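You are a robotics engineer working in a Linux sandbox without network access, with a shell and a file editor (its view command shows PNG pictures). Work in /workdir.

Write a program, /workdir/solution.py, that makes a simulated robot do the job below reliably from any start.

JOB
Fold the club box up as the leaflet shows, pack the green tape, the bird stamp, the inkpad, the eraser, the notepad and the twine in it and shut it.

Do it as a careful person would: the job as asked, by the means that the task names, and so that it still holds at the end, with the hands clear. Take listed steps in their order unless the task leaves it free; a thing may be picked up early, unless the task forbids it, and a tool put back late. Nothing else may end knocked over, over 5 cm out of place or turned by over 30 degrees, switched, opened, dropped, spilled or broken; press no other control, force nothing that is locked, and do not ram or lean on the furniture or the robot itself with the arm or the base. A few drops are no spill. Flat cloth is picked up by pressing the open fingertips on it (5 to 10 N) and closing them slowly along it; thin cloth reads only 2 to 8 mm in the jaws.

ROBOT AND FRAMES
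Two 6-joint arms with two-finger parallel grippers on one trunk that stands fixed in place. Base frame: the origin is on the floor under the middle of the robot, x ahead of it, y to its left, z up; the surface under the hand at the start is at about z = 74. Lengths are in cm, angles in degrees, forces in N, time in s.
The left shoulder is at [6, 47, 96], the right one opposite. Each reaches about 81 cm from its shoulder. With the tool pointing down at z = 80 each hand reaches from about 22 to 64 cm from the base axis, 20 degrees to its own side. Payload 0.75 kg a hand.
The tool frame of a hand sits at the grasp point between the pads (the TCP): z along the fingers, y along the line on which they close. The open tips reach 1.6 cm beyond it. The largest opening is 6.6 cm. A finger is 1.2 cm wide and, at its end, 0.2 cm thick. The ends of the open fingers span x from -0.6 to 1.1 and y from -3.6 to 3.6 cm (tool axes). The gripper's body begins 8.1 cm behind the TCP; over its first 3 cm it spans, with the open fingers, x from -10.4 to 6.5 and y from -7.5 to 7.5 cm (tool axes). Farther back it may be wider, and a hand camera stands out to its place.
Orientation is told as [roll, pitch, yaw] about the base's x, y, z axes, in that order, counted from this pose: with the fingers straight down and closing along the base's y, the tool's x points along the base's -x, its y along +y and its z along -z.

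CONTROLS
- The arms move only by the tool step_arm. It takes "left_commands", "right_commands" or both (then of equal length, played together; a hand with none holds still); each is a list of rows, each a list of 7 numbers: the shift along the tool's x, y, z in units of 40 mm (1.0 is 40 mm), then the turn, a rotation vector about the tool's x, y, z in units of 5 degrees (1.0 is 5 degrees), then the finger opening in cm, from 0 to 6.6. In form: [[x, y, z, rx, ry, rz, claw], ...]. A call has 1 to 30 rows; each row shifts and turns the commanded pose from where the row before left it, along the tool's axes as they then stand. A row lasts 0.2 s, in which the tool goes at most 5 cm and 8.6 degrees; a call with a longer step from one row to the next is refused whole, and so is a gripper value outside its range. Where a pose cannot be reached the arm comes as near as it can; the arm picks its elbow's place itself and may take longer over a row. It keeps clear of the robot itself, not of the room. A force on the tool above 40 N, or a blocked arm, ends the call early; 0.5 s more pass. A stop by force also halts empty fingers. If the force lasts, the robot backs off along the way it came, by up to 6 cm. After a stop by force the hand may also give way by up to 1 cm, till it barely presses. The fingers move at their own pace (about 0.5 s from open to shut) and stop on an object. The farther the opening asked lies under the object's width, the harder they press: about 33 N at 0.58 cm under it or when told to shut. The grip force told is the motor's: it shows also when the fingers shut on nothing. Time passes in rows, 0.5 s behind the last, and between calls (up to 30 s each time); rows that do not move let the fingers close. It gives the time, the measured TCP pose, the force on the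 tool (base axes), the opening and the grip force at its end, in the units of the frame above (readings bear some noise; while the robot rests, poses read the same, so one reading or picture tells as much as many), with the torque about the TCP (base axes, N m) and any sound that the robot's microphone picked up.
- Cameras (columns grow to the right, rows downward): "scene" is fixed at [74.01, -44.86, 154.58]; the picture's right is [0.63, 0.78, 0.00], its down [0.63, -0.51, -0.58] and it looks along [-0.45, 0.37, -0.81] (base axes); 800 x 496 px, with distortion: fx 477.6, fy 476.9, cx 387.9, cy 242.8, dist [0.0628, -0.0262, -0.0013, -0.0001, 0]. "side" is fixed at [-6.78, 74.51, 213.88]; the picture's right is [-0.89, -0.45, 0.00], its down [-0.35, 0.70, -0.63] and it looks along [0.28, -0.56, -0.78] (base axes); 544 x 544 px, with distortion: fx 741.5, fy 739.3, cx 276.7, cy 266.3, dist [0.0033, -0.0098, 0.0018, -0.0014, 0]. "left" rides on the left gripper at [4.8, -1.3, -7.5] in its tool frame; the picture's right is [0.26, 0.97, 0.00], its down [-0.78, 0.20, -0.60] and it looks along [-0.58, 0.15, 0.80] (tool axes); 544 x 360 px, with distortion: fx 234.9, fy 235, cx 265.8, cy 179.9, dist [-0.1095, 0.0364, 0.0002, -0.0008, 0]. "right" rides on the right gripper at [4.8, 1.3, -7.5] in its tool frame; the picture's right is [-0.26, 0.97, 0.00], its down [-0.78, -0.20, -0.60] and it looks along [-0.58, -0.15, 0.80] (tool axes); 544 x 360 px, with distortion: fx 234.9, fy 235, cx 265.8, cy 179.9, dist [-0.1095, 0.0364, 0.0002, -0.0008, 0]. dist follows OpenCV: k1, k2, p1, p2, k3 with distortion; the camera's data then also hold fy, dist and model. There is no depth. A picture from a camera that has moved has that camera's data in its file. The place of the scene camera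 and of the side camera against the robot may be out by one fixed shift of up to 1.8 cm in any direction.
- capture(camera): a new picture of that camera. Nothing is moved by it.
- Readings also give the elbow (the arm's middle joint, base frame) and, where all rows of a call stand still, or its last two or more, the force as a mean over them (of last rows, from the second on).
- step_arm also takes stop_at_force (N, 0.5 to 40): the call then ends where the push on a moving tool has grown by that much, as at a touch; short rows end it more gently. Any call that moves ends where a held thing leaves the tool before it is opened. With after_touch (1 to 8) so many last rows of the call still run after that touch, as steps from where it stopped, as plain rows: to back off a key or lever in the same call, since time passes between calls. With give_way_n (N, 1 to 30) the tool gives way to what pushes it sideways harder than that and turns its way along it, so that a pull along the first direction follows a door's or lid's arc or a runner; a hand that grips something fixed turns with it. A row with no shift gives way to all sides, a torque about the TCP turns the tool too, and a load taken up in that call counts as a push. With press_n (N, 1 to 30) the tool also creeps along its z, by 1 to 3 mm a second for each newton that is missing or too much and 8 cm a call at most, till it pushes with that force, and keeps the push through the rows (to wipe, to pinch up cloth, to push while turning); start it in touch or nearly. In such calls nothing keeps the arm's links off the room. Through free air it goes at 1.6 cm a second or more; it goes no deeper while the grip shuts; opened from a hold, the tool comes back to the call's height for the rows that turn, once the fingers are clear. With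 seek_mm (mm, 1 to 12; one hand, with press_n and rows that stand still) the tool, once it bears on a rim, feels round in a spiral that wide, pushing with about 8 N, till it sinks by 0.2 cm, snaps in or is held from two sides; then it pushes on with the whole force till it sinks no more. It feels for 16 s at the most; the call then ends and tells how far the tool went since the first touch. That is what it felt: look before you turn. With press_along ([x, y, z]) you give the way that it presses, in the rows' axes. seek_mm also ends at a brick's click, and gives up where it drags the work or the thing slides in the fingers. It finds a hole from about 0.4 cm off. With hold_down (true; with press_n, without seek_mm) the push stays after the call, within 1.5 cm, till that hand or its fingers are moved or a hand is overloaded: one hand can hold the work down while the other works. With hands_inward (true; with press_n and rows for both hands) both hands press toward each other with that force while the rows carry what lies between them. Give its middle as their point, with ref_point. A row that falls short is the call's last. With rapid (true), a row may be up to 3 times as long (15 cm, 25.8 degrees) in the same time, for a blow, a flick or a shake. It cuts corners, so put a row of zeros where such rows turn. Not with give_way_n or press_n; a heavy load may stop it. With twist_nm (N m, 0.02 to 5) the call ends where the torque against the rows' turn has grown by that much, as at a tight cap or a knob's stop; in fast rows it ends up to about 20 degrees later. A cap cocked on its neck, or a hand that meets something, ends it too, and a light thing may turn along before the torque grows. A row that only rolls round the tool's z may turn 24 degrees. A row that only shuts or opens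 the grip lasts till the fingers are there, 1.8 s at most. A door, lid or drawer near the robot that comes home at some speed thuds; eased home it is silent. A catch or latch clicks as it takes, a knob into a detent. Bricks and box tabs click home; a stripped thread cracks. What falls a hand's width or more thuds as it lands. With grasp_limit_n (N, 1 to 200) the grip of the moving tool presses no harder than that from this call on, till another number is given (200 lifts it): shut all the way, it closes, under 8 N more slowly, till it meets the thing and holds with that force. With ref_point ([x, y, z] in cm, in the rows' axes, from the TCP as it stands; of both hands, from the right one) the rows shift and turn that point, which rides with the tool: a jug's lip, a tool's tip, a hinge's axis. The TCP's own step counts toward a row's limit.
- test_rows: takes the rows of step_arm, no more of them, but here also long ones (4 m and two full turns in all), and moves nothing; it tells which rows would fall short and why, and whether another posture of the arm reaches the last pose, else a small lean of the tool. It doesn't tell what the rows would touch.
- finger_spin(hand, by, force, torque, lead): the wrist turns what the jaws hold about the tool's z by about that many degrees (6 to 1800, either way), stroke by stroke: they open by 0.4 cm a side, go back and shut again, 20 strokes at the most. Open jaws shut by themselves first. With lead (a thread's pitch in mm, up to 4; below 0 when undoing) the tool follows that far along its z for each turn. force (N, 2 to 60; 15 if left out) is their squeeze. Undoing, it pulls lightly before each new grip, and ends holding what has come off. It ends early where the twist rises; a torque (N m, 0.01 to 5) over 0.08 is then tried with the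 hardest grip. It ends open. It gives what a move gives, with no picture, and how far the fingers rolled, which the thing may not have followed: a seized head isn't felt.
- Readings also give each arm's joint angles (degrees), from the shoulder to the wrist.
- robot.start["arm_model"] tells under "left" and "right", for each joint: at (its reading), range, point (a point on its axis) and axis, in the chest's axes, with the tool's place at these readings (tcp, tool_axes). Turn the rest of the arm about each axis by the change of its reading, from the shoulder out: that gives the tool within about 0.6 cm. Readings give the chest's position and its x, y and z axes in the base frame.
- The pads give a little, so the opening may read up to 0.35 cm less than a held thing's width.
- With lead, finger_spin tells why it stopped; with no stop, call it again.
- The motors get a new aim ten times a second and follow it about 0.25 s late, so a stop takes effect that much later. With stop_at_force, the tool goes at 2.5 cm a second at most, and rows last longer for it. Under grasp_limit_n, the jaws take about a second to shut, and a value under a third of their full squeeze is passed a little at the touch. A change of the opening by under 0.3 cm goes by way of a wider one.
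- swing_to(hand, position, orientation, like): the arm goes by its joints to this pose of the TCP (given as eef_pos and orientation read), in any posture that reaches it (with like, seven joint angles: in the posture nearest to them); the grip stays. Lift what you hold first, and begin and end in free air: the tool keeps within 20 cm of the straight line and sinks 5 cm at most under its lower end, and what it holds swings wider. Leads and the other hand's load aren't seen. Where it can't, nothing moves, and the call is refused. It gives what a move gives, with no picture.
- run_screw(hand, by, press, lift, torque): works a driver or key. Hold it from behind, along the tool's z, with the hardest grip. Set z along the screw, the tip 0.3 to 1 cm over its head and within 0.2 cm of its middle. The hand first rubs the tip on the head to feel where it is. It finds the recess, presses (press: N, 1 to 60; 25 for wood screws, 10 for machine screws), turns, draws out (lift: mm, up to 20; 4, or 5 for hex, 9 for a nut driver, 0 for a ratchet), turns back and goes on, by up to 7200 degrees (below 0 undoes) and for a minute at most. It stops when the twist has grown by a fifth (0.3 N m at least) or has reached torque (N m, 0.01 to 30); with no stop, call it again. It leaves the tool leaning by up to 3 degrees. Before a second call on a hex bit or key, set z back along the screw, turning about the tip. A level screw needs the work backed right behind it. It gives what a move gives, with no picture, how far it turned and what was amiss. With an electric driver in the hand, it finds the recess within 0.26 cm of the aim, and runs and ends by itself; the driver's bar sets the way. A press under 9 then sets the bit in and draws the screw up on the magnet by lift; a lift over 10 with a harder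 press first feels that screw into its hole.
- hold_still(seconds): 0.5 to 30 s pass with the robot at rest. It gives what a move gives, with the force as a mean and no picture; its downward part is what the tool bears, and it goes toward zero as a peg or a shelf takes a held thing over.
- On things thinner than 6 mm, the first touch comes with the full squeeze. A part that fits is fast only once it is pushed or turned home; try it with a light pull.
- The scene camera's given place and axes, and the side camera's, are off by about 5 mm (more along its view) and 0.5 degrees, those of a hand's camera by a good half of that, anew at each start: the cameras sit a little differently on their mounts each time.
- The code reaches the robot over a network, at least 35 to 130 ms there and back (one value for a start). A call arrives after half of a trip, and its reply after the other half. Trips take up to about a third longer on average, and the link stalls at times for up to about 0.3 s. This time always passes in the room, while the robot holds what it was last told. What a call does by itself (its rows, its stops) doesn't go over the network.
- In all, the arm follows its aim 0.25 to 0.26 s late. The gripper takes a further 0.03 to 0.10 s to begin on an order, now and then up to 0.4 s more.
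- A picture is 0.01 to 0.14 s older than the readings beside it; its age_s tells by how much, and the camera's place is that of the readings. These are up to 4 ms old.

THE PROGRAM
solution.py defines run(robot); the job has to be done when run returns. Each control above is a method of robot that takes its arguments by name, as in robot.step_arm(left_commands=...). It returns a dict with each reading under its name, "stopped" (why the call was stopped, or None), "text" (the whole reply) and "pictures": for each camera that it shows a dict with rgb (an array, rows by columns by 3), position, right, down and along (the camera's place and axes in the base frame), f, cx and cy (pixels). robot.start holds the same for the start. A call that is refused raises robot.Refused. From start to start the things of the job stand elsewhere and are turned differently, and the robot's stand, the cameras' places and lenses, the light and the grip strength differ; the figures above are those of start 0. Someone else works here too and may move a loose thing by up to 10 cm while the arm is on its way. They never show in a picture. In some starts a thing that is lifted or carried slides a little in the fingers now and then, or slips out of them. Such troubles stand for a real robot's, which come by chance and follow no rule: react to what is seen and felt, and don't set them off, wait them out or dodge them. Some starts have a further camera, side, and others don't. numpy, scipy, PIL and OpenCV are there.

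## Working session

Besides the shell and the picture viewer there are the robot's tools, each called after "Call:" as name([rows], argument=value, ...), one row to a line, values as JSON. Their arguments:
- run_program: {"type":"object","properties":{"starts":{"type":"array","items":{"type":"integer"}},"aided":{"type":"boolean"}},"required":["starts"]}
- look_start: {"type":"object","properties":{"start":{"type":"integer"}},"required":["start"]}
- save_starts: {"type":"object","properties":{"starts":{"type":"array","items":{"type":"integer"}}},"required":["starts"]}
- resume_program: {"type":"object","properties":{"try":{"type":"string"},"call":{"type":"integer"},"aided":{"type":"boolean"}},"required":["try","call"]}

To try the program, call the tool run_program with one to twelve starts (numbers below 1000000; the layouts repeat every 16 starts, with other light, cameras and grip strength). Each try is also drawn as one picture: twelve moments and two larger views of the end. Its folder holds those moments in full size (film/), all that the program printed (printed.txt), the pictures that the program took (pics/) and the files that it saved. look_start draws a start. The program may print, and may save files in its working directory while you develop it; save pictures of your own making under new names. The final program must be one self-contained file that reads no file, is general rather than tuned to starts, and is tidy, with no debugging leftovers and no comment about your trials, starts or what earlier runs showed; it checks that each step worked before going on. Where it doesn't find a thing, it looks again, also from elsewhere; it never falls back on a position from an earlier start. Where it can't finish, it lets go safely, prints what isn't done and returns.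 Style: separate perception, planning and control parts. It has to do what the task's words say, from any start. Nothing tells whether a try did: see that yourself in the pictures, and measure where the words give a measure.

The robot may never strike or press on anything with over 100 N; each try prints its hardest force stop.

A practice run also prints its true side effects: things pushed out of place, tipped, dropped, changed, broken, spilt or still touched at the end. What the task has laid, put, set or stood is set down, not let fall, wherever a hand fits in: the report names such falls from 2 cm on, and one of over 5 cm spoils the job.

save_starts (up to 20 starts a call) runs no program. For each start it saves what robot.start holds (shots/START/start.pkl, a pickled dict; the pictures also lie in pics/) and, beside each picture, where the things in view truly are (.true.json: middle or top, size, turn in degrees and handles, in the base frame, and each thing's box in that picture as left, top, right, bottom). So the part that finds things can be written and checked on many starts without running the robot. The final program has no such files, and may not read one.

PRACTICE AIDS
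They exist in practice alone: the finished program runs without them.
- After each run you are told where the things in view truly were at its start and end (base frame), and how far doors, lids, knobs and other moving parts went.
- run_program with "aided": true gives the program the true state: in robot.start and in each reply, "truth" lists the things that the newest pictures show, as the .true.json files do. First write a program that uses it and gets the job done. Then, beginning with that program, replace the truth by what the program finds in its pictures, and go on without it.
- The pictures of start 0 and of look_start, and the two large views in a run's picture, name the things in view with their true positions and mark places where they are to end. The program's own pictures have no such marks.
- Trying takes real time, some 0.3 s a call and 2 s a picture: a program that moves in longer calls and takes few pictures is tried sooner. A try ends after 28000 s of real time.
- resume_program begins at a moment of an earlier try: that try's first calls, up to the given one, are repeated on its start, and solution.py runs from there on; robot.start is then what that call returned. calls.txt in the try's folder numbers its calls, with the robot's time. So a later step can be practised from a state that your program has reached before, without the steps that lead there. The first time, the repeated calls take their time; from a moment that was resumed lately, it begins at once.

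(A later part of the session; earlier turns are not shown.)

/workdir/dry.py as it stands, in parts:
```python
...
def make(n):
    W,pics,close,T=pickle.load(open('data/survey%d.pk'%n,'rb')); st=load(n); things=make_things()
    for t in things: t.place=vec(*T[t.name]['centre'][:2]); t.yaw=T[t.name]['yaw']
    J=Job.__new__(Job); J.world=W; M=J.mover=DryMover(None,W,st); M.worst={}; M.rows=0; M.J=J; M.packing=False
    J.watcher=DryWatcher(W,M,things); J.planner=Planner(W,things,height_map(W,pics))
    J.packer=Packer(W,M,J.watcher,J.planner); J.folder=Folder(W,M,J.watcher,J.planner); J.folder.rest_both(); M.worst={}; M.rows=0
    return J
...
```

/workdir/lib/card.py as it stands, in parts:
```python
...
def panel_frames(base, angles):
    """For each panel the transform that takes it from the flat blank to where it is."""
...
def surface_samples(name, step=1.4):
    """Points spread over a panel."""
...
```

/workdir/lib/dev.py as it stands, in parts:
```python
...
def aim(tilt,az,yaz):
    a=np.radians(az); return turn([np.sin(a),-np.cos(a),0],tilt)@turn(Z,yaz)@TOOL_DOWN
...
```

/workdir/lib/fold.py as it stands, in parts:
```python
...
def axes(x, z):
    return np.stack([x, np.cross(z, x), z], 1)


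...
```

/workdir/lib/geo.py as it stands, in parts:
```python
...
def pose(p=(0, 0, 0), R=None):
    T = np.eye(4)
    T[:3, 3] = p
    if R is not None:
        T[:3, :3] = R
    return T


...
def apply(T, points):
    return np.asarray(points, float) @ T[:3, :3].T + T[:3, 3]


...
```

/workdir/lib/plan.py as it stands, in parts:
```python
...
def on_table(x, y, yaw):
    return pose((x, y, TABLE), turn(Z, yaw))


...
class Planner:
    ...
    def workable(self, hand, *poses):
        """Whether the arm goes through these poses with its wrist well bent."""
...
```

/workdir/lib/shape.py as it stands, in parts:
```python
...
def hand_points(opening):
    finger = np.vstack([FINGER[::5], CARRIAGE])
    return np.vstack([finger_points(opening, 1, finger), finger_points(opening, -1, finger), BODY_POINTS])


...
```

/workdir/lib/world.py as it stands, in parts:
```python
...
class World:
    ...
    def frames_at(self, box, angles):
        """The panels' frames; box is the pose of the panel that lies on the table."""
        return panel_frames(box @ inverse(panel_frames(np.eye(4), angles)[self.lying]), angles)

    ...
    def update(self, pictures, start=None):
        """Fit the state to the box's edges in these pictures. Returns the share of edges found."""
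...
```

```bash
cd /workdir/runs; for r in 045 046 047; do echo == $r; tail -22 ${r}_start5/log.txt | cut -c1-200; done; grep -h "flap" 053_start{1,8,10,12,13}/log.txt | grep "over\|held\|look" | cut -c1-170
```

```text
== 045
462 70 r [11.13 -6.64 10.  ] F [11  4 -4] w 0.0 23.0 | [36.7, -4.0, 74.2] -2.0  lid=3 back ear-=88
463 95 r [ 5.9  -4.04 10.23] F [ 8  6 -4] w 0.0 23.0 | [36.6, -4.0, 74.2] -2.0  lid=5 back ear-=90
464 120 r [ 4.34 -1.53  8.89] F [5 0 4] w 0.0 23.2 | [36.6, -4.0, 74.2] -2.0  lid=23 back=91
469 140 r [2.73 0.2  7.69] F [12  4  1] w 0.0 22.8 | [36.5, -4.1, 74.2] -3.0  lid=47
474 150 r [2.88 0.1  7.31] F [ 8  0 10] w 0.0 22.9 | [36.4, -4.1, 74.1] -3.0  lid=49
476 off l [-5.17 10.26  7.67] F [ 5 -5 -5] w 1.85 0.0 | [34.0, -4.0, 74.1] -22.0  lid=48 back ear+=90
478 look scene left 0.84 [ 34.24  -4.09 -20.62] ([34.0, -4.0], -22.0) lid:47/48 back:91/91 wing+:88/89 front ear+:89/90 back ear+:90/90 flap:95/98 back ear-:90/90 side+:86/89
CK p 478
483 guide l [-4.32  2.78  6.3 ] F [-7  5  0] w 0.0 23.5 | [33.9, -4.0, 74.1] -22.0  lid=51 flap=101 front ear+=90
487 157 r [2.08 0.01 6.41] F [ 1  0 -4] w 0.0 22.7 | [26.7, -1.1, 74.2] -25.0  lid=29 back=58 back ear+=87 flap=99
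491 163 r [1.91 0.03 6.09] F [-1 -5  3] w 0.0 23.3 | [26.6, -1.0, 74.2] -24.0  back ear-=88
494 167 r [ 1.84 -0.08  5.73] F [-1 -6  4] w 0.0 23.5 | [26.5, -0.9, 74.1] -24.0  lid=31 flap=103
495 away l [-6.42  2.59  6.91] F [ 5 -6 -3] w 0.0 23.0 | [26.5, -0.9, 74.1] -24.0  
500 174 r [1.58 0.01 5.52] F [ 6  7 -2] w 0.0 23.6 | [26.5, -0.7, 74.2] -24.0  lid=34 back=56 flap=113
505 181 r [1.8  0.05 4.81] F [ 6  1 10] w 0.0 23.1 | [26.5, -0.7, 74.2] -24.0  lid=52 back=44 flap=116
507 pressed r [ 1.74 -0.55  3.71] F [7 3 8] w 0.0 23.0 | [26.5, -1.0, 74.2] -26.0  lid=72 back=30 flap=126
508 eased r [ 1.78 -0.23  5.3 ] F [-1  0 -5] w 0.0 23.4 | [26.6, -0.9, 74.1] -25.0  lid=45 back=48 flap=104
509 eased r [ 1.81 -0.15  6.03] F [-1  1 -5] w 0.0 23.6 | [26.6, -0.9, 74.1] -25.0  lid=43 flap=99
510 off r [ 1.88 -0.16  8.81] F [ 1  1 -6] w 0.0 22.7 | [26.6, -0.9, 74.1] -25.0  lid=41
517 look scene left right 0.12 [ 34.45  -4.33 -21.22] ([26.7, -0.9], -25.0) wing+:89/89 side+:90/89 front ear+:90/90 wing-:88/88 back ear+:86/86
517 end l [-10.95  21.49  14.82] F [ 5 -2 -2] w 6.58 0.0 | [26.7, -0.9, 74.1] -25.0  
CK m 517
== 046
453 pinched l [-5.21  7.21  3.69] F [ 3 -3  0] w 0.85 33.0 | [36.7, -4.2, 74.2] -3.0  side+=89 top=81 inner=99 front=90 back ear+=85 back=43 wing+=89 side-=89
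461 ready r [18.   -6.45  3.67] F [ 1 -1 -5] w 0.0 22.9 | [36.7, -4.1, 74.1] -2.0  wing-=88 flap=98
463 136.0 -4.0 r [ 2.02 -1.42  9.81] F [-3 -9  5] w 0.0 22.9 | [36.8, -4.1, 74.2] -2.0 1 lid=39
464 138 -8 6.0 r [-0.13 -1.27 11.66] F [14  6 -2] w 6.08 1.1 | [36.3, -4.3, 74.3] -4.0 2 
465 142 35 6.0 r [-1.88 -1.22  9.43] F [ 6  5 -3] w 6.05 1.0 | [36.3, -4.4, 74.3] -4.0 1 lid=44
466 144 36 None 107.41 r [-1.5  -1.17  8.92] F [-4 -6  4] w 3.8 1.2 | [36.3, -4.3, 74.1] -4.0  flap=113 lid=51
468 off l [-5.14 10.98  8.44] F [ 4 -4 -3] w 1.75 0.0 | [36.4, -4.3, 74.1] -6.0  lid=53
CK p 469
470 151 36 None 109 r [-1.86 -1.17  7.94] F [-3 -5  4] w 3.8 0.4 | [36.3, -4.3, 74.1] -7.0  flap=118 lid=58 back=90
471 157 36 None 112 r [-2.06 -1.11  7.16] F [0 0 5] w 3.62 0.9 | [36.3, -4.3, 74.1] -7.0  flap=122 lid=64
472 162 31 None 113 r [-2.22 -1.12  6.6 ] F [1 0 6] w 3.6 3.2 | [36.2, -4.3, 74.1] -7.0  flap=125 lid=68
473 166 22 None 112 r [-2.18 -1.08  6.68] F [-5 -7  7] w 3.65 4.6 | [36.2, -4.3, 74.1] -7.0  flap=129
476 172 -4 4.2 r [-2.8  -1.    6.41] F [-5 -6  4] w 4.17 0.1 | [36.1, -4.3, 74.1] -7.0  lid=78 flap=98
477 176 -2 3.2 r [-2.49 -1.05  5.69] F [ 5  6 -1] w 3.2 0.1 | [35.9, -4.3, 74.1] -7.0  lid=83
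478 181 0 3.2 r [-2.51 -1.04  4.95] F [ 5  7 -2] w 3.17 0.0 | [36.0, -4.3, 74.1] -7.0  lid=89
480 pressed r [-2.76 -1.41  4.36] F [0 1 9] w 3.2 0.9 | [35.7, -4.6, 74.1] -7.0  lid=94
481 180 0 3.2 None 0.5 r [-2.51 -1.25  5.51] F [ 0  1 -4] w 3.17 0.1 | [35.7, -4.6, 74.1] -7.0  lid=89 back=87
482 180 0 3.2 None 1.2 r [-2.5  -1.17  6.11] F [ 0  0 -5] w 3.17 0.1 | [35.7, -4.6, 74.1] -8.0  lid=86
483 180 0 3.2 None 4 r [-2.48 -1.17  8.86] F [ 1  0 -5] w 3.17 0.0 | [34.8, -4.6, 74.2] -10.0  lid=71 back=84
489 look scene left right 0.2 [35.75 -5.06 -6.68] ([31.2, -7.3], -24.0) wing-:88/88 back ear-:88/88 side-:89/90
489 end l [-6.99 24.93 13.4 ] F [-2  0  0] w 6.58 0.1 | [31.2, -7.3, 74.1] -24.0  back ear-=88
CK m 489
== 047
479 176 -2 3.2 r [-2.4 -0.7  5.8] F [ 5  8 -2] w 3.25 0.6 | [34.3, -4.0, 74.1] -4.0  lid=87 flap=91 back=87
480 181 0 3.2 r [-2.38 -0.76  5.11] F [ 5  7 -2] w 3.25 0.1 | [34.3, -4.1, 74.1] -4.0  lid=92 flap=88
CK q 480
481 181 0 3.2 r [-2.38 -0.76  5.12] F [ 6  6 -3] w 3.25 0.1 | [34.3, -4.1, 74.1] -4.0  
483 pressed 6 r [-2.58 -1.15  4.39] F [-2 -2 10] w 3.25 0.2 | [34.3, -4.4, 74.1] -3.0  lid=94 flap=86 back=89
484 180 0 3.2 None 0.6 r [-2.55 -0.78  5.6 ] F [ 0  0 -5] w 3.25 0.1 | [34.2, -4.4, 74.1] -3.0  back=87
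485 180 0 3.2 None 1.6 r [-2.36 -0.9   6.62] F [-1  0 -5] w 3.25 0.0 | [34.2, -4.4, 74.1] -3.0  
486 later r [-2.25 -0.78  6.9 ] F [ 0  1 -4] w 3.25 0.0 | [34.2, -4.4, 74.1] -3.0  
487 181 0 3.2 r [-2.28 -0.9   4.91] F [0 0 2] w 3.25 0.1 | [34.2, -4.4, 74.1] -3.0  
489 pressed 30 r [-2.63 -1.11  4.36] F [ 1 -1  8] w 3.27 0.7 | [34.1, -4.6, 74.1] -3.0  flap=84
490 180 0 3.2 None 0.6 r [-2.47 -0.77  5.73] F [-1  1 -5] w 3.25 0.1 | [34.1, -4.6, 74.1] -4.0  
491 180 0 3.2 None 1.6 r [-2.36 -0.82  6.7 ] F [ 0  1 -5] w 3.25 0.0 | [34.1, -4.6, 74.1] -4.0  
492 later r [-2.25 -0.71  6.95] F [ 1  3 -5] w 3.25 0.1 | [34.1, -4.6, 74.1] -4.0  
493 181 0 3.2 r [-2.25 -0.88  4.88] F [2 1 3] w 3.25 0.0 | [34.1, -4.6, 74.1] -4.0  
497 pressed 90 r [-2.56 -1.22  4.36] F [ 1  0 10] w 3.25 0.4 | [34.0, -4.6, 74.1] -4.0  lid=96
498 180 0 3.2 None 0.6 r [-2.38 -0.83  5.54] F [ 0  1 -4] w 3.25 0.0 | [34.0, -4.6, 74.1] -4.0  
499 180 0 3.2 None 1.6 r [-2.35 -0.93  6.51] F [ 1  0 -5] w 3.25 0.1 | [34.0, -4.6, 74.1] -4.0  
500 later r [-2.24 -0.81  6.77] F [ 1  2 -5] w 3.25 0.0 | [34.0, -4.6, 74.1] -4.0  
501 180 0 3.2 None 4 r [-2.33 -0.92  8.98] F [ 0  1 -4] w 3.25 0.0 | [34.0, -4.6, 74.1] -4.0  
507 look scene left right 0.92 [34.06 -4.68 -3.65] ([34.0, -4.6], -4.0) side+:87/90 wing+:90/90 side-:95/90
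507 end l [-3.64 24.52 13.48] F [-4  3  0] w 6.6 0.1 | [34.0, -4.6, 74.1] -4.0  
CK m 507
469 look lerisc 0.92 [28.1 -3.7 -2.7] err [] flap:17/16
470 over 127 r [18.6 -4.1  4. ] F [13  5 -1] w 3.96 | [29.0, -3.8] -4.0 44 flap=122
472 held 132 r [18.3 -4.   3.9] F [10  4 -1] w 3.96 | [29.0, -3.7] -4.0 44 flap=128
481 look leriscsi 0.96 [27.7 -3.4 -3.7] err [] flap:78/74
739 look leriscsi 0.97 [ 25.7   3.2 170.5] err [  0.5   0.8 178.5] back:90/59 lid:90/24 flap:78/83 side-:95/89 wing-:93/82
444 look lerisc 0.69 [28.7 -3.3 -5.1] err [] flap:17/11
445 over 136 r [19.4 -5.9  2.6] F [16 -4 -5] w 4.11 | [29.7, -2.5] -11.0 44 flap=72
447 held 138 r [19.3 -5.9  2.6] F [12 -4 -8] w 4.14 | [29.7, -2.5] -11.0 44 flap=76
456 look leriscsi 0.89 [28.1 -2.3 -8.2] err [] flap:46/42
484 look lerisc 0.73 [28.1 -2.3 -9. ] err [] flap:3/42
485 over 131 r [18.4 -4.2  3.9] F [11  5 -2] w 3.96 | [29.7, -2.5] -10.0 43 flap=128
487 held 144 r [18.  -4.1  3.4] F [4 0 3] w 3.96 | [29.7, -2.4] -10.0 43 flap=142
496 look leriscsi 0.89 [27.7 -2.  -9.4] err [] flap:85/82
697 look leri 0.81 [35.1 -1.6 -2.7] err [-0.3  0.   0.3] flap:87/81 side-:95/89
716 look leri 0.81 [35.1 -1.6 -2.7] err [-0.3  0.   0.3] flap:87/81 side-:95/89
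738 look leri 0.79 [35.1 -1.6 -2.6] err [-0.3  0.   0.4] flap:87/81 side-:95/89
763 look leri 0.77 [35.2 -1.6 -2.7] err [-0.2  0.   0.3] flap:87/81 side-:96/89
782 look leri 0.76 [35.2 -1.6 -2.6] err [-0.2  0.   0.4] flap:88/81 back ear+:91/86 side-:96/89 wing-:93/88
819 look leriscsi 0.69 [33.8 -3.8 -9.4] err [0.3 0.5 2.6] inner:98/91 back:83/87 lid:101/71 flap:88/82 side-:95/89 wing-:93/88
545 look lerisc 0.94 [28.5 -3.6 -4.2] err [] top:71/79 inner:107/100 flap:17/11
546 over 149 r [18.9 -5.4  2.6] F [14  0 -8] w 4.08 | [29.4, -2.1] -12.0 45 flap=71 lid=0
548 held 147 r [18.8 -5.2  2.7] F [11 -1 -7] w 4.08 | [29.4, -2.1] -12.0 45 flap=76
557 look leriscsi 0.92 [ 27.5  -1.7 -12.1] err [] top:71/79 inner:107/100 flap:42/42
585 look lerisc 0.90 [ 27.5  -1.5 -12.8] err [] top:71/79 inner:107/100 flap:40/40
586 over 135 r [18.5 -4.   3.6] F [ 2 -1  5] w 3.97 | [29.3, -1.9] -12.0 44 flap=136
588 held 144 r [18.2 -4.   3.3] F [3 0 4] w 3.95 | [29.3, -1.9] -12.0 44 flap=144
597 look leriscsi 0.94 [ 27.3  -1.4 -12.6] err [] front:95/90 top:71/79 inner:107/100 flap:87/84
738 look leri 0.85 [35.  -2.4 -1.6] err [-0.2 -0.1 -0.6] top:71/79 flap:89/84 side-:95/89 wing-:95/90
758 look leri 0.84 [35.  -2.5 -1.4] err [-0.2 -0.2 -0.4] top:71/79 flap:89/84 side-:95/89 wing-:95/90
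779 look leri 0.83 [35.  -2.4 -1.4] err [-0.2 -0.1 -0.4] top:71/79 flap:90/84 side-:96/89 wing-:95/90
801 look leri 0.76 [35.1 -2.4 -1.5] err [-0.1 -0.1 -0.5] top:71/79 flap:90/84 side-:96/89 wing-:95/90
818 look leri 0.77 [35.1 -2.4 -1.4] err [-0.1 -0.1 -0.4] top:71/79 flap:90/84 side-:96/89 wing-:95/90
855 look leriscsi 0.73 [35.5 -2.9 -4.4] err [-0.2 -0.2 -0.4] back:97/87 lid:84/67 flap:90/84 side-:96/89 wing-:95/89
469 look lerisc 0.90 [28.5 -3.5 -4.3] err [] flap:17/12
470 over 127 r [18.8 -4.3  3.7] F [13  5 -3] w 3.99 | [30.3, -2.9] -7.0 45 flap=111
472 held 133 r [18.4 -4.2  3.7] F [ 9  3 -1] w 3.98 | [30.3, -2.9] -7.0 45 flap=118
481 look leriscsi 0.87 [27.9 -2.9 -7.5] err [] flap:71/68
FAILED rolling the front wall over it did not come out right in 2 tries {'front ear+': 89.6, 'side+': 88.6, 'back ear+': 86.8, 'front': 89.5, 'top': 76.5, 'inner': 102.3,
484 look lerisc 0.78 [28.1 -3.2 -4.5] err [] front:95/90 top:79/74 flap:14/14
485 over 128 r [18.7 -4.4  3.9] F [11  4 -2] w 3.97 | [29.2, -3.0] -6.0 43 flap=117
487 held 133 r [18.4 -4.3  3.8] F [ 9  4 -1] w 3.97 | [29.2, -3.0] -6.0 43 flap=123
496 look leriscsi 0.88 [27.6 -2.7 -6. ] err [] front:99/90 top:80/74 flap:74/71
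603 look leri 0.77 [35.  -1.5 -3. ] err [ 0.2 -0.1 -0. ] top:83/74 flap:77/71
623 look leri 0.72 [35.1 -1.5 -3. ] err [ 0.3 -0.1  0. ] top:83/74 flap:77/71 side-:94/89
644 look leri 0.76 [35.  -1.6 -2.3] err [ 0.3 -0.1 -0.3] top:83/74 flap:78/71 side-:95/88
665 look leri 0.76 [29.5 -5.  17.8] err [ 0.3  0.  -0.2] top:83/74 flap:78/72 side-:95/88
687 look leri 0.65 [29.7 -5.5 17.7] err [ 0.1  0.1 -0.3] top:84/74 flap:78/72 side-:96/88
708 look leri 0.74 [29.8 -5.6 17.8] err [ 0.2  0.  -0.2] top:84/74 flap:78/72 side-:95/88
728 look leri 0.71 [29.8 -5.4 17.6] err [ 0.3  0.  -0.4] top:84/74 flap:78/72 side-:95/88
747 look leri 0.73 [29.8 -5.3 17.6] err [ 0.3  0.1 -0.4] top:84/74 flap:78/72 side-:95/88
752 look leriscsi 0.80 [29.7 -5.3 17.8] err [ 0.2  0.1 -0.2] top:85/74 back:39/40 lid:0/-0 flap:77/72
```

View /workdir/runs/053_start10/film.png

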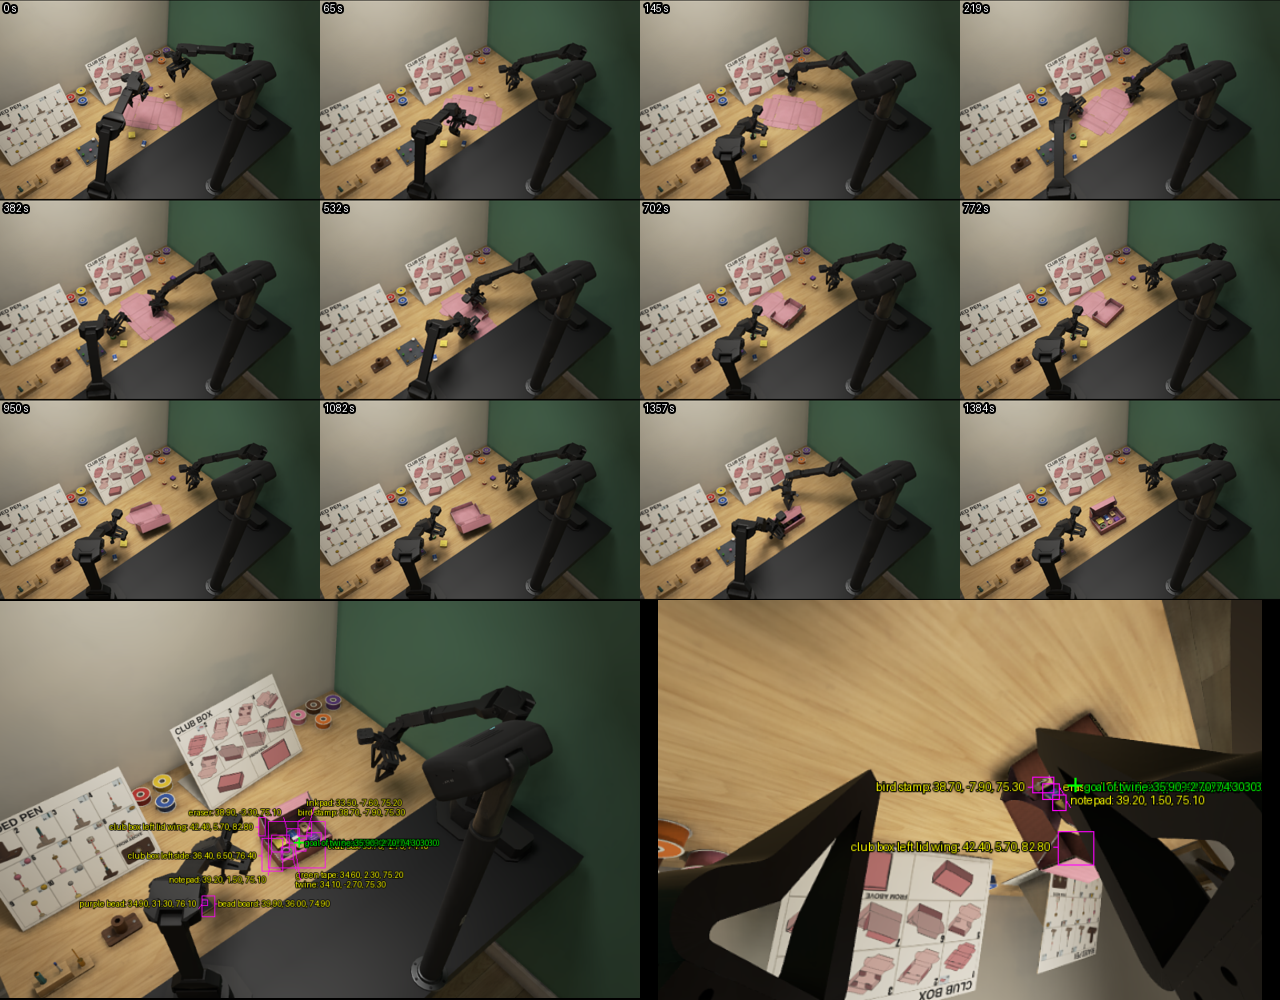

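```bash
cd /workdir/runs; awk '/CK s6/{f=1} f' 053_start12/log.txt | cut -c1-170; echo; awk '/^644 /{f=1} /^687 /{f=0} f' 053_start13/log.txt | cut -c1-170; echo;  awk '/CK s7/{f=1} /CK s8/{f=0} f' 053_start8/log.txt | cut -c1-150
```

```text
CK s6 440 t=667 wall 1221 cpu 64
452 pinched l [4.4 9.2 5.9] F [-7  8  2] w 0.18 | [31.1, -3.6] -5.0 46 back=46
453 lifted l [3.3 9.3 5.4] F [ 6 -8 -1] w 0.2 | [30.3, -3.5] -5.0 34 
457 under r [22.4 -5.2  1.4] F [-7 -6  4] w 3.99 | [30.3, -3.5] -5.0 34 
460 off l [ 5.5  9.3 10.5] F [ 0 -1 -4] w 2.98 | [30.8, -3.6] -4.0 43 
466 pinned l [14.2  3.1  0.2] F [ 3 -2 18] w 0.0 | [30.8, -3.5] -4.0 46 flap=12
469 look lerisc 0.90 [28.5 -3.5 -4.3] err [] flap:17/12
470 over 127 r [18.8 -4.3  3.7] F [13  5 -3] w 3.99 | [30.3, -2.9] -7.0 45 flap=111
472 held 133 r [18.4 -4.2  3.7] F [ 9  3 -1] w 3.98 | [30.3, -2.9] -7.0 45 flap=118
481 look leriscsi 0.87 [27.9 -2.9 -7.5] err [] flap:71/68
CK s7 481 t=727 wall 1323 cpu 68
486 pressed r [16.3 -9.3  0.1] F [ 4  7 19] w 6.53 | [30.2, -2.8] -7.0 45 flap=68
487 squeezed r [16.3 -9.5  0.1] F [ 2  2 23] w 5.93 | [30.2, -3.2] -7.0 45 
489 lifted r [16.3 -9.2  1.1] F [-4 -7 21] w 5.66 | [30.2, -3.2] -7.0 45 wing-=31
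504 under r [ 16.3 -10.4   1.5] F [-4 -4  3] w 4.0 | [30.2, -3.0] -7.0 45 wing-=12
505 over 149 r [16.4 -4.7  3. ] F [-5 -7  6] w 4.0 | [30.1, -3.0] -7.0 45 wing-=147
507 held 152 r [16.5 -4.6  3. ] F [-3 -5  4] w 4.0 | [30.1, -3.0] -7.0 45 wing-=150
516 look leriscsi 0.85 [27.8 -3.  -7.3] err [] wing-:91/88
521 pressed l [16.3  9.3  0.3] F [ 8 -7 17] w 6.47 | [30.1, -3.0] -7.0 44 wing-=88
522 squeezed l [16.4 10.6  0.2] F [-2  7 31] w 3.63 | [30.1, -3.0] -7.0 45 
524 lifted l [16.  10.   0.2] F [-2  2 14] w 0.0 | [30.0, -2.4] -6.0 44 back=44
540 under l [16.8 11.5  1.5] F [-13  15  10] w 4.06 | [30.1, -2.4] -7.0 44 
541 over 153 l [16.7  4.8  2.8] F [-6  4  4] w 4.0 | [30.1, -2.4] -7.0 44 
543 held 154 l [16.7  4.7  2.8] F [-4  3  4] w 4.0 | [30.1, -2.4] -7.0 44 
552 look leriscsi 0.87 [27.9 -2.4 -7.1] err [] wing+:1/0
557 pressed l [16.6  9.2  0.3] F [ 10 -10  16] w 6.5 | [30.1, -2.4] -7.0 44 
558 squeezed l [16.7 10.8  0.2] F [-5 11 29] w 3.15 | [30.1, -2.4] -7.0 44 
560 lifted l [16.3 10.2  0.3] F [-1  1 13] w 0.0 | [30.0, -2.0] -6.0 44 
576 under l [16.5 10.5  1.6] F [-6  4  4] w 4.0 | [30.0, -2.1] -6.0 43 
577 over 146 l [16.8  4.8  3.1] F [-7  4  4] w 4.0 | [30.0, -2.1] -6.0 43 
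579 held 151 l [16.9  4.6  3. ] F [-4  3  4] w 4.0 | [30.0, -2.2] -6.0 43 
588 look leriscsi 0.86 [27.8 -2.2 -6.7] err [] wing+:1/0
FAILED folding the lid's wings it did not come out right in 2 tries {'front ear-': 89.6, 'side-': 88.7, 'front': 89.4, 'back ear-': 86.3, 'top': 80.7, 'inner': 98.2, 'sid
ERR [('run', 69), ('run', 6), ('run', 58), ('fold_wings', 117), ('repeat', 51)] plan.Trouble: it did not come out right in 2 tries

644 look leri 0.76 [35.  -1.6 -2.3] err [ 0.3 -0.1 -0.3] top:83/74 flap:78/71 side-:95/88
644 plan eraser l h10 l12 w2.2 o5.1 -> [49.5 13. ] h-38 
647 locate eraser [56.3 12.7] 84 0.90 0.89 | [56.3, 12.7, 74.8] 85.0 
647 plan eraser l h-18 l12 w4.2 o6.6 -> [49. 13.] h-38 
652 gripped eraser 4.41 | [56.1, 12.3, 74.8] 83.0 
657 down eraser 4.38 | [48.8, 12.8, 74.8] 63.0 
661 locate eraser [48.9 12.9] 62 0.95 0.94 | [48.9, 12.8, 74.8] 63.0 
665 look leri 0.76 [29.5 -5.  17.8] err [ 0.3  0.  -0.2] top:83/74 flap:78/72 side-:95/88
665 plan eraser l h-118 l12 w2.2 o4.6 -> [26.3 -0.9] h18 front left
668 locate eraser [49.  12.9] 62 0.84 0.95 | [48.9, 12.8, 74.8] 63.0 
668 plan eraser l h-118 l12 w2.2 o4.6 -> [26.3 -0.9] h18 front left
673 gripped eraser 2.09 | [48.9, 12.8, 74.9] 63.0 
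679 down eraser 2.09 | [26.4, -1.7, 76.9] -162.0 2
683 locate eraser [27.3 -0.6] 16 0.88 0.71 | [26.0, -1.4, 76.9] -164.0 

CK s7 496 t=762 wall 1319 cpu 71
501 pressed r [16.3 -9.4  0.2] F [ 6  7 19] w 6.51 | [29.6, -2.3] -10.0 43 flap=82
502 squeezed r [16.2 -9.6  0.2] F [ 6  4 21] w 6.0 | [29.5, -2.6] -10.0 42 
504 lifted r [16.3 -9.3  1.1] F [-3 -8 20] w 5.73 | [29.5, -2.6] -10.0 42 wing-=30
519 under r [ 16.3 -10.5   1.5] F [-5 -3  3] w 3.99 | [29.5, -2.5] -10.0 42 wing-=12
520 over 149 r [16.5 -4.8  3. ] F [-5 -8  6] w 4.02 | [29.5, -2.4] -10.0 42 wing-=147
522 held 152 r [16.5 -4.6  2.9] F [-4 -7  4] w 4.02 | [29.5, -2.4] -10.0 42 wing-=150
531 look leriscsi 0.88 [27.6 -2.1 -9.1] err [] wing-:92/88
536 pressed l [16.3  9.3  0.1] F [10 -8 18] w 6.57 | [29.4, -2.4] -9.0 42 wing-=88
537 squeezed l [16.3  9.4  0.1] F [ 9 -6 19] w 6.33 | [29.4, -2.2] -9.0 42 
539 lifted l [16.3  9.1  1.1] F [-6  6 19] w 6.0 | [29.4, -2.2] -9.0 42 wing+=32
555 under l [16.4 10.5  1.5] F [-8  5  3] w 4.02 | [29.3, -2.3] -10.0 42 wing+=13
556 over 141 l [16.8  5.   3.3] F [-8  8  5] w 4.02 | [29.3, -2.3] -10.0 42 wing+=140
558 held 150 l [16.9  4.7  3. ] F [-6  6  4] w 4.02 | [29.3, -2.3] -10.0 42 wing+=147
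567 look leriscsi 0.89 [27.3 -2.2 -9.6] err [] wing+:83/86
572 pressed l [16.4  9.3  0.1] F [ 7 -5 16] w 6.57 | [29.1, -2.4] -10.0 42 wing+=86
573 squeezed l [16.   8.8  0.1] F [ 4 -6 18] w 3.54 | [28.9, -1.3] -10.0 42 
575 lifted l [15.9  8.2  0.5] F [ 4 -9 19] w 1.77 | [28.8, -1.1] -10.0 41 wing+=149
   STOP 576 ['stops so far: 1, the hardest at 41 N', 'stopped in row 2 (left hand): the held thing left the tool; the commanded pose is now the measur
592 under l [16.2 10.7  1.4] F [-7  4  2] w 3.99 | [28.4, -1.8] -10.0 41 wing+=98
593 over 147 l [16.5  5.   3. ] F [-8  7  4] w 4.02 | [28.4, -1.8] -10.0 41 wing+=151
595 held 152 l [16.6  4.8  2.9] F [-5  5  4] w 4.02 | [28.4, -1.9] -10.0 41 wing+=154
604 look leriscsi 0.88 [26.4 -1.7 -9.9] err [] wing+:87/92
```

```bash
cd /workdir; nproc; cat dry.py | head -80; cat lib/vision.py | sed -n 1,140p
```

```text
2
import sys; sys.path[:0]=['lib']
from util import *
from dev import *
from job import *
import geo
class DryMover(Mover):
    def follow(s,paths,grips=None,free=False,**o):
        for h,path in paths.items():
            a=s.arms[h]; g=list(np.atleast_1d((grips or {}).get(h,a.grip))); g=(g+g[-1:]*len(path))[:len(path)]
            if 'grasp_limit_n' in o and g[-1]==0: g=[6.1]*len(path)
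            for i,(q,w) in enumerate(zip(path,g)):
                a.q=a.aim=q; a.width=a.grip=w
                if w==0 and s.packing: a.width=3
                if i%3==0 or i==len(path)-1: s.scan(h)
            s.rows+=len(path)+3
    def scan(s,h):
        W=s.world; T=s.tip(h); p=apply(T,hand_points(s.arms[h].width)[::2]); o=OTHER[h]; nb=len(BODY_POINTS)//2
        v={'reach':60.5-np.linalg.norm(apply(T,[-.6,0,-21.6])-W.kinematics[h].shoulder),'plat':np.hypot(np.maximum(p[:,0]-17,0),np.maximum(p[:,2]-83.3,0)).min(),
           'body':p[-nb:,2].min()-74,'hands':cKDTree(apply(s.tip(o),hand_points(s.arms[o].width)[::3])).query(p[::3])[0].min(),'room':s.J.planner.room.query(p)[0].min(),'q4':s.arms[h].q[4]}
        if not s.packing: v['things']=cKDTree(np.vstack([t.surface() for t in s.J.watcher.things])).query(p)[0].min()
        for k,x in v.items(): s.worst[k]=min(x,s.worst.get(k,99))
    def wait(s,t): s.rows+=5*t
    def press(s,h,f,**o): s.clicks+=int(s.world.angles['inner']>90)
class DryWatcher(Watcher):
    def __init__(s,W,M,things): s.world,s.mover,s.things=W,M,things
    def look(s,*a,**k): return True
    def locate(s,t,h): t.yaw=t.yaw if t.yaw is not None else 10.; return True
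def make(n):
    W,pics,close,T=pickle.load(open('data/survey%d.pk'%n,'rb')); st=load(n); things=make_things()
    for t in things: t.place=vec(*T[t.name]['centre'][:2]); t.yaw=T[t.name]['yaw']
    J=Job.__new__(Job); J.world=W; M=J.mover=DryMover(None,W,st); M.worst={}; M.rows=0; M.J=J; M.packing=False
    J.watcher=DryWatcher(W,M,things); J.planner=Planner(W,things,height_map(W,pics))
    J.packer=Packer(W,M,J.watcher,J.planner); J.folder=Folder(W,M,J.watcher,J.planner); J.folder.rest_both(); M.worst={}; M.rows=0
    return J
if __name__=='__main__':
  for n in map(int,sys.argv[1:]):
    J=make(n); M=J.mover; W=J.world
    def hook(who,tag,*a):
        if tag=='plan': M.packing=True; hook.last=a
        if tag=='down': x=hook.last[1]; print('    ',a[0],x.grasp.hand,round(x.grasp.heading),x.grasp.lean,x.place.round(1),round(x.heading),x.slot)
        if tag in HANDS and a[0] in('slid','pressed','pinched'): M.packing=False
        if tag in HANDS and a[0]=='slid': print('    slid',tag,W.x[[0,1,5]],M.tip(tag)[:2,3])
    geo.HOOK[0]=hook
    for name,step in J.steps()[1:]:
        t0=time.time()
        if 'raising' in name: pass
        try: step()
        except Trouble as e: print('   TROUBLE',e)
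        if 'shut' in name: pass
        if 'flap' in name: W.expect('flap',72,3)
        print(n,name,'%ds'%(M.rows/5),'cpu %.0f'%(time.time()-t0),' '.join('%s %.1f'%kv for kv in M.worst.items())); M.worst={}; M.rows=0
from scipy.ndimage import gaussian_filter1d, map_coordinates
from scipy.optimize import least_squares
from card import *

# ---------------------------------------------------------------------------------------------
# Perception: pictures
# ---------------------------------------------------------------------------------------------
TABLE = 74.0
TIP = pose((0.6, 0.0, 1.6))       # the middle of the fingertips in the robot's tool frame


def ramp(values, low, high):
    return np.clip((values - low) / (high - low), 0, 1)


class Grid:
    """Square cells over a part of the table; rows run along x and columns along y."""

    def __init__(self, low, high, cell):
        self.low, self.cell = vec(*low), cell
        self.xy = np.stack(np.meshgrid(*(np.arange(a, b, cell) for a, b in zip(low, high)), indexing="ij"), -1)
        self.shape = self.xy.shape[:2]

    def index(self, points):
        cells = np.round((np.asarray(points)[..., :2] - self.low) / self.cell).astype(int)
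        return tuple(np.moveaxis(np.clip(cells, 0, np.array(self.shape) - 1), -1, 0))

    def best(self, score):
        """The place and the value of the highest cell."""
        cell = np.unravel_index(np.argmax(score), self.shape)
        return self.xy[cell], float(score[cell])


TABLE_GRID = Grid((4, -72), (90, 62), 0.5)


class Picture:
    """One camera picture with its lens, its stated pose and its colour measures."""

    def __init__(self, camera, data):
        self.camera = camera
        self.rgb = np.asarray(data["rgb"])
        self.height, self.width = self.rgb.shape[:2]
        self.f = vec(data["f"], data.get("fy", data["f"]))
        self.centre = vec(data["cx"], data["cy"])
        self.dist = np.array(data.get("dist", np.zeros(5)), float)
        u, _, vt = np.linalg.svd(np.stack([data["right"], data["down"], data["along"]], 1))
        self.stated = pose(data["position"], u @ vt)
        self._measure_colours()

    def _measure_colours(self):
        """Colours against the table's wood. pink is above zero on card, also where it is overexposed."""
        smooth = cv2.GaussianBlur(self.rgb.astype(np.float32), (0, 0), 0.6)
        red, green, blue = np.moveaxis(np.log(smooth + 6), 2, 0)
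        warm, cool = red - green, blue - green
        wood = (red > np.log(70)) & (cool < -0.22) & (warm > 0.03) & (warm < 0.45) & (smooth[..., 0] < 245)
        wood_warm, wood_cool = (np.median(warm[wood]), np.median(cool[wood])) if wood.mean() > 0.01 else (0.2, -0.5)
        self.warm, self.cool = warm - wood_warm, cool - wood_cool
        self.glare = ramp(smooth[..., 0], 236, 252)
        glaring = 0.7 * (cool - (wood_cool + 0.27) - ramp(smooth[..., 1], 236, 254) * (-0.05 - wood_cool - 0.27))
        self.pink = (1 - self.glare) * (self.warm + 0.45 * self.cool - 0.125) + self.glare * glaring
        self.light = (red + green + blue) / 3
        self.lit = (red > np.percentile(red, 90) + np.log(0.33)).astype(np.float32)

    def project(self, camera_pose, points):
        """Pixels of world points; NaN for those behind the camera or far outside its view."""
        local = apply(inverse(camera_pose), points)
        depth = np.where(local[..., 2] > 0.3, local[..., 2], np.nan)
        x, y = local[..., 0] / depth, local[..., 1] / depth
        r2 = x * x + y * y
        r2 = np.where(r2 < 1.6 * ((self.width ** 2 + self.height ** 2) / 4 / self.f[0] ** 2), r2, np.nan)
        k1, k2, p1, p2, k3 = self.dist
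        k = 1 + r2 * (k1 + r2 * (k2 + r2 * k3))
        bent = np.stack([x * k + 2 * p1 * x * y + p2 * (r2 + 2 * x * x),
                         y * k + p1 * (r2 + 2 * y * y) + 2 * p2 * x * y], -1)
        return bent * self.f + self.centre

    def from_above(self, camera_pose, image, grid, height, fill=0.0):
        """An image of this picture, laid out on the level plane at a height above the table."""
        pixels = self.project(camera_pose, np.dstack([grid.xy, np.full(grid.shape, TABLE + height)]))
        return cv2.remap(image.astype(np.float32), np.nan_to_num(pixels, nan=-9.0).astype(np.float32), None,
                         cv2.INTER_LINEAR, borderValue=(fill,) * 3)

    def holds(self, pixels, margin=3):
        return ((pixels[..., 0] >= margin) & (pixels[..., 0] < self.width - margin)
                & (pixels[..., 1] >= margin) & (pixels[..., 1] < self.height - margin))

    @staticmethod
    def sample(image, pixels):
        pixels = np.nan_to_num(pixels, nan=-1.0)
        return map_coordinates(image, [pixels[..., 1], pixels[..., 0]], order=1, mode="nearest")

    def normals(self, camera_pose, points, along, outward):
        """Pixels of edge points and the unit normals of the edges in the picture."""
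        pixels = self.project(camera_pose, points)
        t = self.project(camera_pose, points + 0.02 * along) - pixels
        n = np.stack([t[:, 1], -t[:, 0]], 1)
        n /= np.linalg.norm(n, axis=1)[:, None] + 1e-12
        side = ((self.project(camera_pose, points + 0.02 * outward) - pixels) * n).sum(1)
        return pixels, n * np.where(side < 0, -1, 1)[:, None]


def finger_edges(opening):
    """Points, directions and outward sides of the fingertips' edges, in the tip frame."""
    rows = []
    for s in (1, -1):
        y = s * opening / 2
        rows += [((x, y, 0), X, (0, -s, 1)) for x in np.linspace(-0.28, 0.29, 5)]
        far, near = vec(-0.356, s * 0.097, -1), vec(0.203, s * 0.426, -1)
        for t in np.linspace(0.3, 3, 8):
            rows.append((vec(-0.47, y, 0) + t * far, far, (-1, -0.5 * s, 0)))
            rows.append((vec(0.48, y + s * 0.32, 0) + t * near, near, (1, 0.2 * s, 0)))
    return [np.array(column, float) for column in zip(*rows)]


def mount_shift(picture, mount, opening):
    """How far a hand's camera sits from its stated place, from where it sees its own fingers."""
    points, along, outward = finger_edges(opening)
    shift = np.zeros(3)
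    for reach in (16, 8, 4, 3):
        pixels, n = picture.normals(pose(shift) @ mount, points, along, outward)
        s = np.arange(-reach - 2, reach + 2.01, 0.25)
        profile = np.exp(picture.sample(picture.light, pixels[:, None] + s[:, None] * n[:, None]))
        slope = 4 * gaussian_filter1d(profile, 2, order=1, axis=1)
        found = pixels + s[slope.argmax(1)][:, None] * n
        good = slope.max(1) > 6

        def misfit(x):
            return np.r_[((picture.project(pose(x) @ mount, points) - found) * n).sum(1) * good, x / 0.6]
        shift = least_squares(misfit, shift, loss="cauchy", f_scale=reach / 6).x
    return shift, float(np.mean(good & (np.abs(misfit(shift)[:len(good)]) < 1)))


def first_hits(frames, origin, points):
    """The nearest panel on each ray from origin through a point, and its distance in ray lengths."""
    best, nearest = np.full(len(points), -1), np.full(len(points), np.inf)
    for index, name in enumerate(NAMES):
        back = inverse(frames[name])
        o = apply(back, origin)
        d = apply(back, points) - o
```

```bash
cd /workdir; cat > t35.py <<'E'
from dry import *
from itertools import product
J=make(16); W=J.world; F=J.folder; P=J.planner
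def pts(T,w,k=1): return apply(T,hand_points(w)[::k])
def rate(h,T,card,other,w=0):
    p=pts(T,w); up=p[p[:,2]>T[2,3]+.6]
    reach=57.5-np.linalg.norm(apply(T,WRIST)-W.kinematics[h].shoulder)
    plat=np.hypot(np.maximum(p[:,0]-17,0),np.maximum(p[:,2]-83.3,0)).min()
    return reach,plat,card.query(up)[0].min(),other.query(p[::2])[0].min(),p[-len(BODY_POINTS):,2].min()-74
def cardtree(states,skip=()):
    o=[]
    for A in states:
        f=W.frames_at(W.box,A); o+=[apply(f[n],surface_samples(n,.3)) for n in NAMES if n not in skip]
    o=np.vstack(o); return cKDTree(o[o[:,2]>74.5])
if __name__=='__main__':
  W.put(on_table(37.5,-6,2))
  for hand in HANDS:
    s=SIDE[hand]; other=OTHER[hand]; end=-1; name='front ear'+TAG[hand]
    A={k:0 for k in HINGES}; A.update({'side+':86,'side-':86}); 
    for k in HINGES:
        if 'ear' in k: A[k]=-10
    grasp = pose((end * (EAR_X + 3.5), s * (HALF_Y + 2.3), CARD / 2), axes(-end * X, -s * Y))
    oth=cKDTree(np.vstack([pts(panel_frames(W.box,{**A,name:d})[name]@grasp,1,2) for d in range(-15,150,12)]))
    card=cardtree([A,{**A,**{k:-20 for k in A if 'ear' in k}},{**A,**{k:0 for k in A if 'ear' in k}}])
    res=[]
    for x,y,lean,az,yaw in product((8,9.5,11.5,13,14.5),(2,3.5,5),(12,20,26,32),(-20,0,20),(0,-40,40,90)):
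        R=aim(lean,-90*SIDE[other]+az*SIDE[other],-yaw*SIDE[other]); T=W.box@pose((x,-s*y,.3),R)
        r=rate(other,T,card,oth)
        if P.workable(other,T): res.append((min(r[0]/1.5,r[2],r[3]/1.5),x,y,lean,az,yaw,np.round(r,1)))
        if (x,y,lean,az,yaw)==(11.5,5,32,0,0): print('old',np.round(r,1))
    res.sort(key=lambda r:-r[0]); print(other); [print(r) for r in res[:8]]
E
python t35.py
```

```text
old [ 6.6 26.3  0.1  5.2  4.5]
right
(np.float64(2.6958278094703636), 14.5, 5, 20, 20, 40, array([ 4. , 26.8,  2.9,  4.4,  6.5]))
(np.float64(2.639318341989371), 14.5, 5, 32, 0, 40, array([ 4. , 28.2,  2.8,  7.1,  4.4]))
(np.float64(2.44392392401898), 13, 3.5, 26, 0, 40, array([ 3.7, 26.6,  2.5,  4.3,  5.6]))
(np.float64(2.43884495956233), 14.5, 5, 32, 0, 0, array([ 4. , 29.3,  2.4,  7.4,  4.5]))
(np.float64(2.4089988618731533), 14.5, 3.5, 20, 20, -40, array([ 3.6, 27. ,  3. ,  5.3,  6.5]))
(np.float64(2.3877260148346666), 13, 2, 20, 20, -40, array([ 4. , 25.5,  2.7,  3.6,  6.5]))
(np.float64(2.368363609402072), 14.5, 3.5, 32, 0, -40, array([ 3.6, 28.4,  2.5,  7.7,  4.3]))
(np.float64(2.327223866264733), 14.5, 5, 26, 20, 40, array([ 5.7, 26.4,  2.3,  4.9,  5.5]))
old [ 1.2 25.6  0.1  5.3  4.5]
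left
(np.float64(1.4054883759446144), 13, 5, 32, 20, 40, array([ 2.4, 24. ,  1.4,  4.7,  4.4]))
(np.float64(1.2101741567261939), 8, 2, 26, 20, -40, array([ 2.3, 19.4,  1.2,  1.8,  5.4]))
(np.float64(1.069128028231334), 14.5, 5, 32, 20, -40, array([ 1.8, 25.5,  1.1,  6.8,  4.1]))
(np.float64(1.0179258808810379), 13, 3.5, 32, 20, -40, array([ 1.8, 24. ,  1. ,  4.9,  4.1]))
(np.float64(0.9727928895041913), 14.5, 5, 32, 20, 0, array([ 1.5, 26.8,  1.4,  5.5,  4.2]))
(np.float64(0.9561723351462916), 11.5, 2, 32, 20, 0, array([ 1.4, 23.9,  1.1,  1.7,  4.2]))
(np.float64(0.9088320706748618), 13, 3.5, 32, 20, 40, array([ 1.4, 24. ,  1.3,  3.5,  4.4]))
(np.float64(0.8992729033354389), 14.5, 5, 32, 20, 40, array([ 1.3, 25.5,  1.8,  5.6,  4.4]))
```

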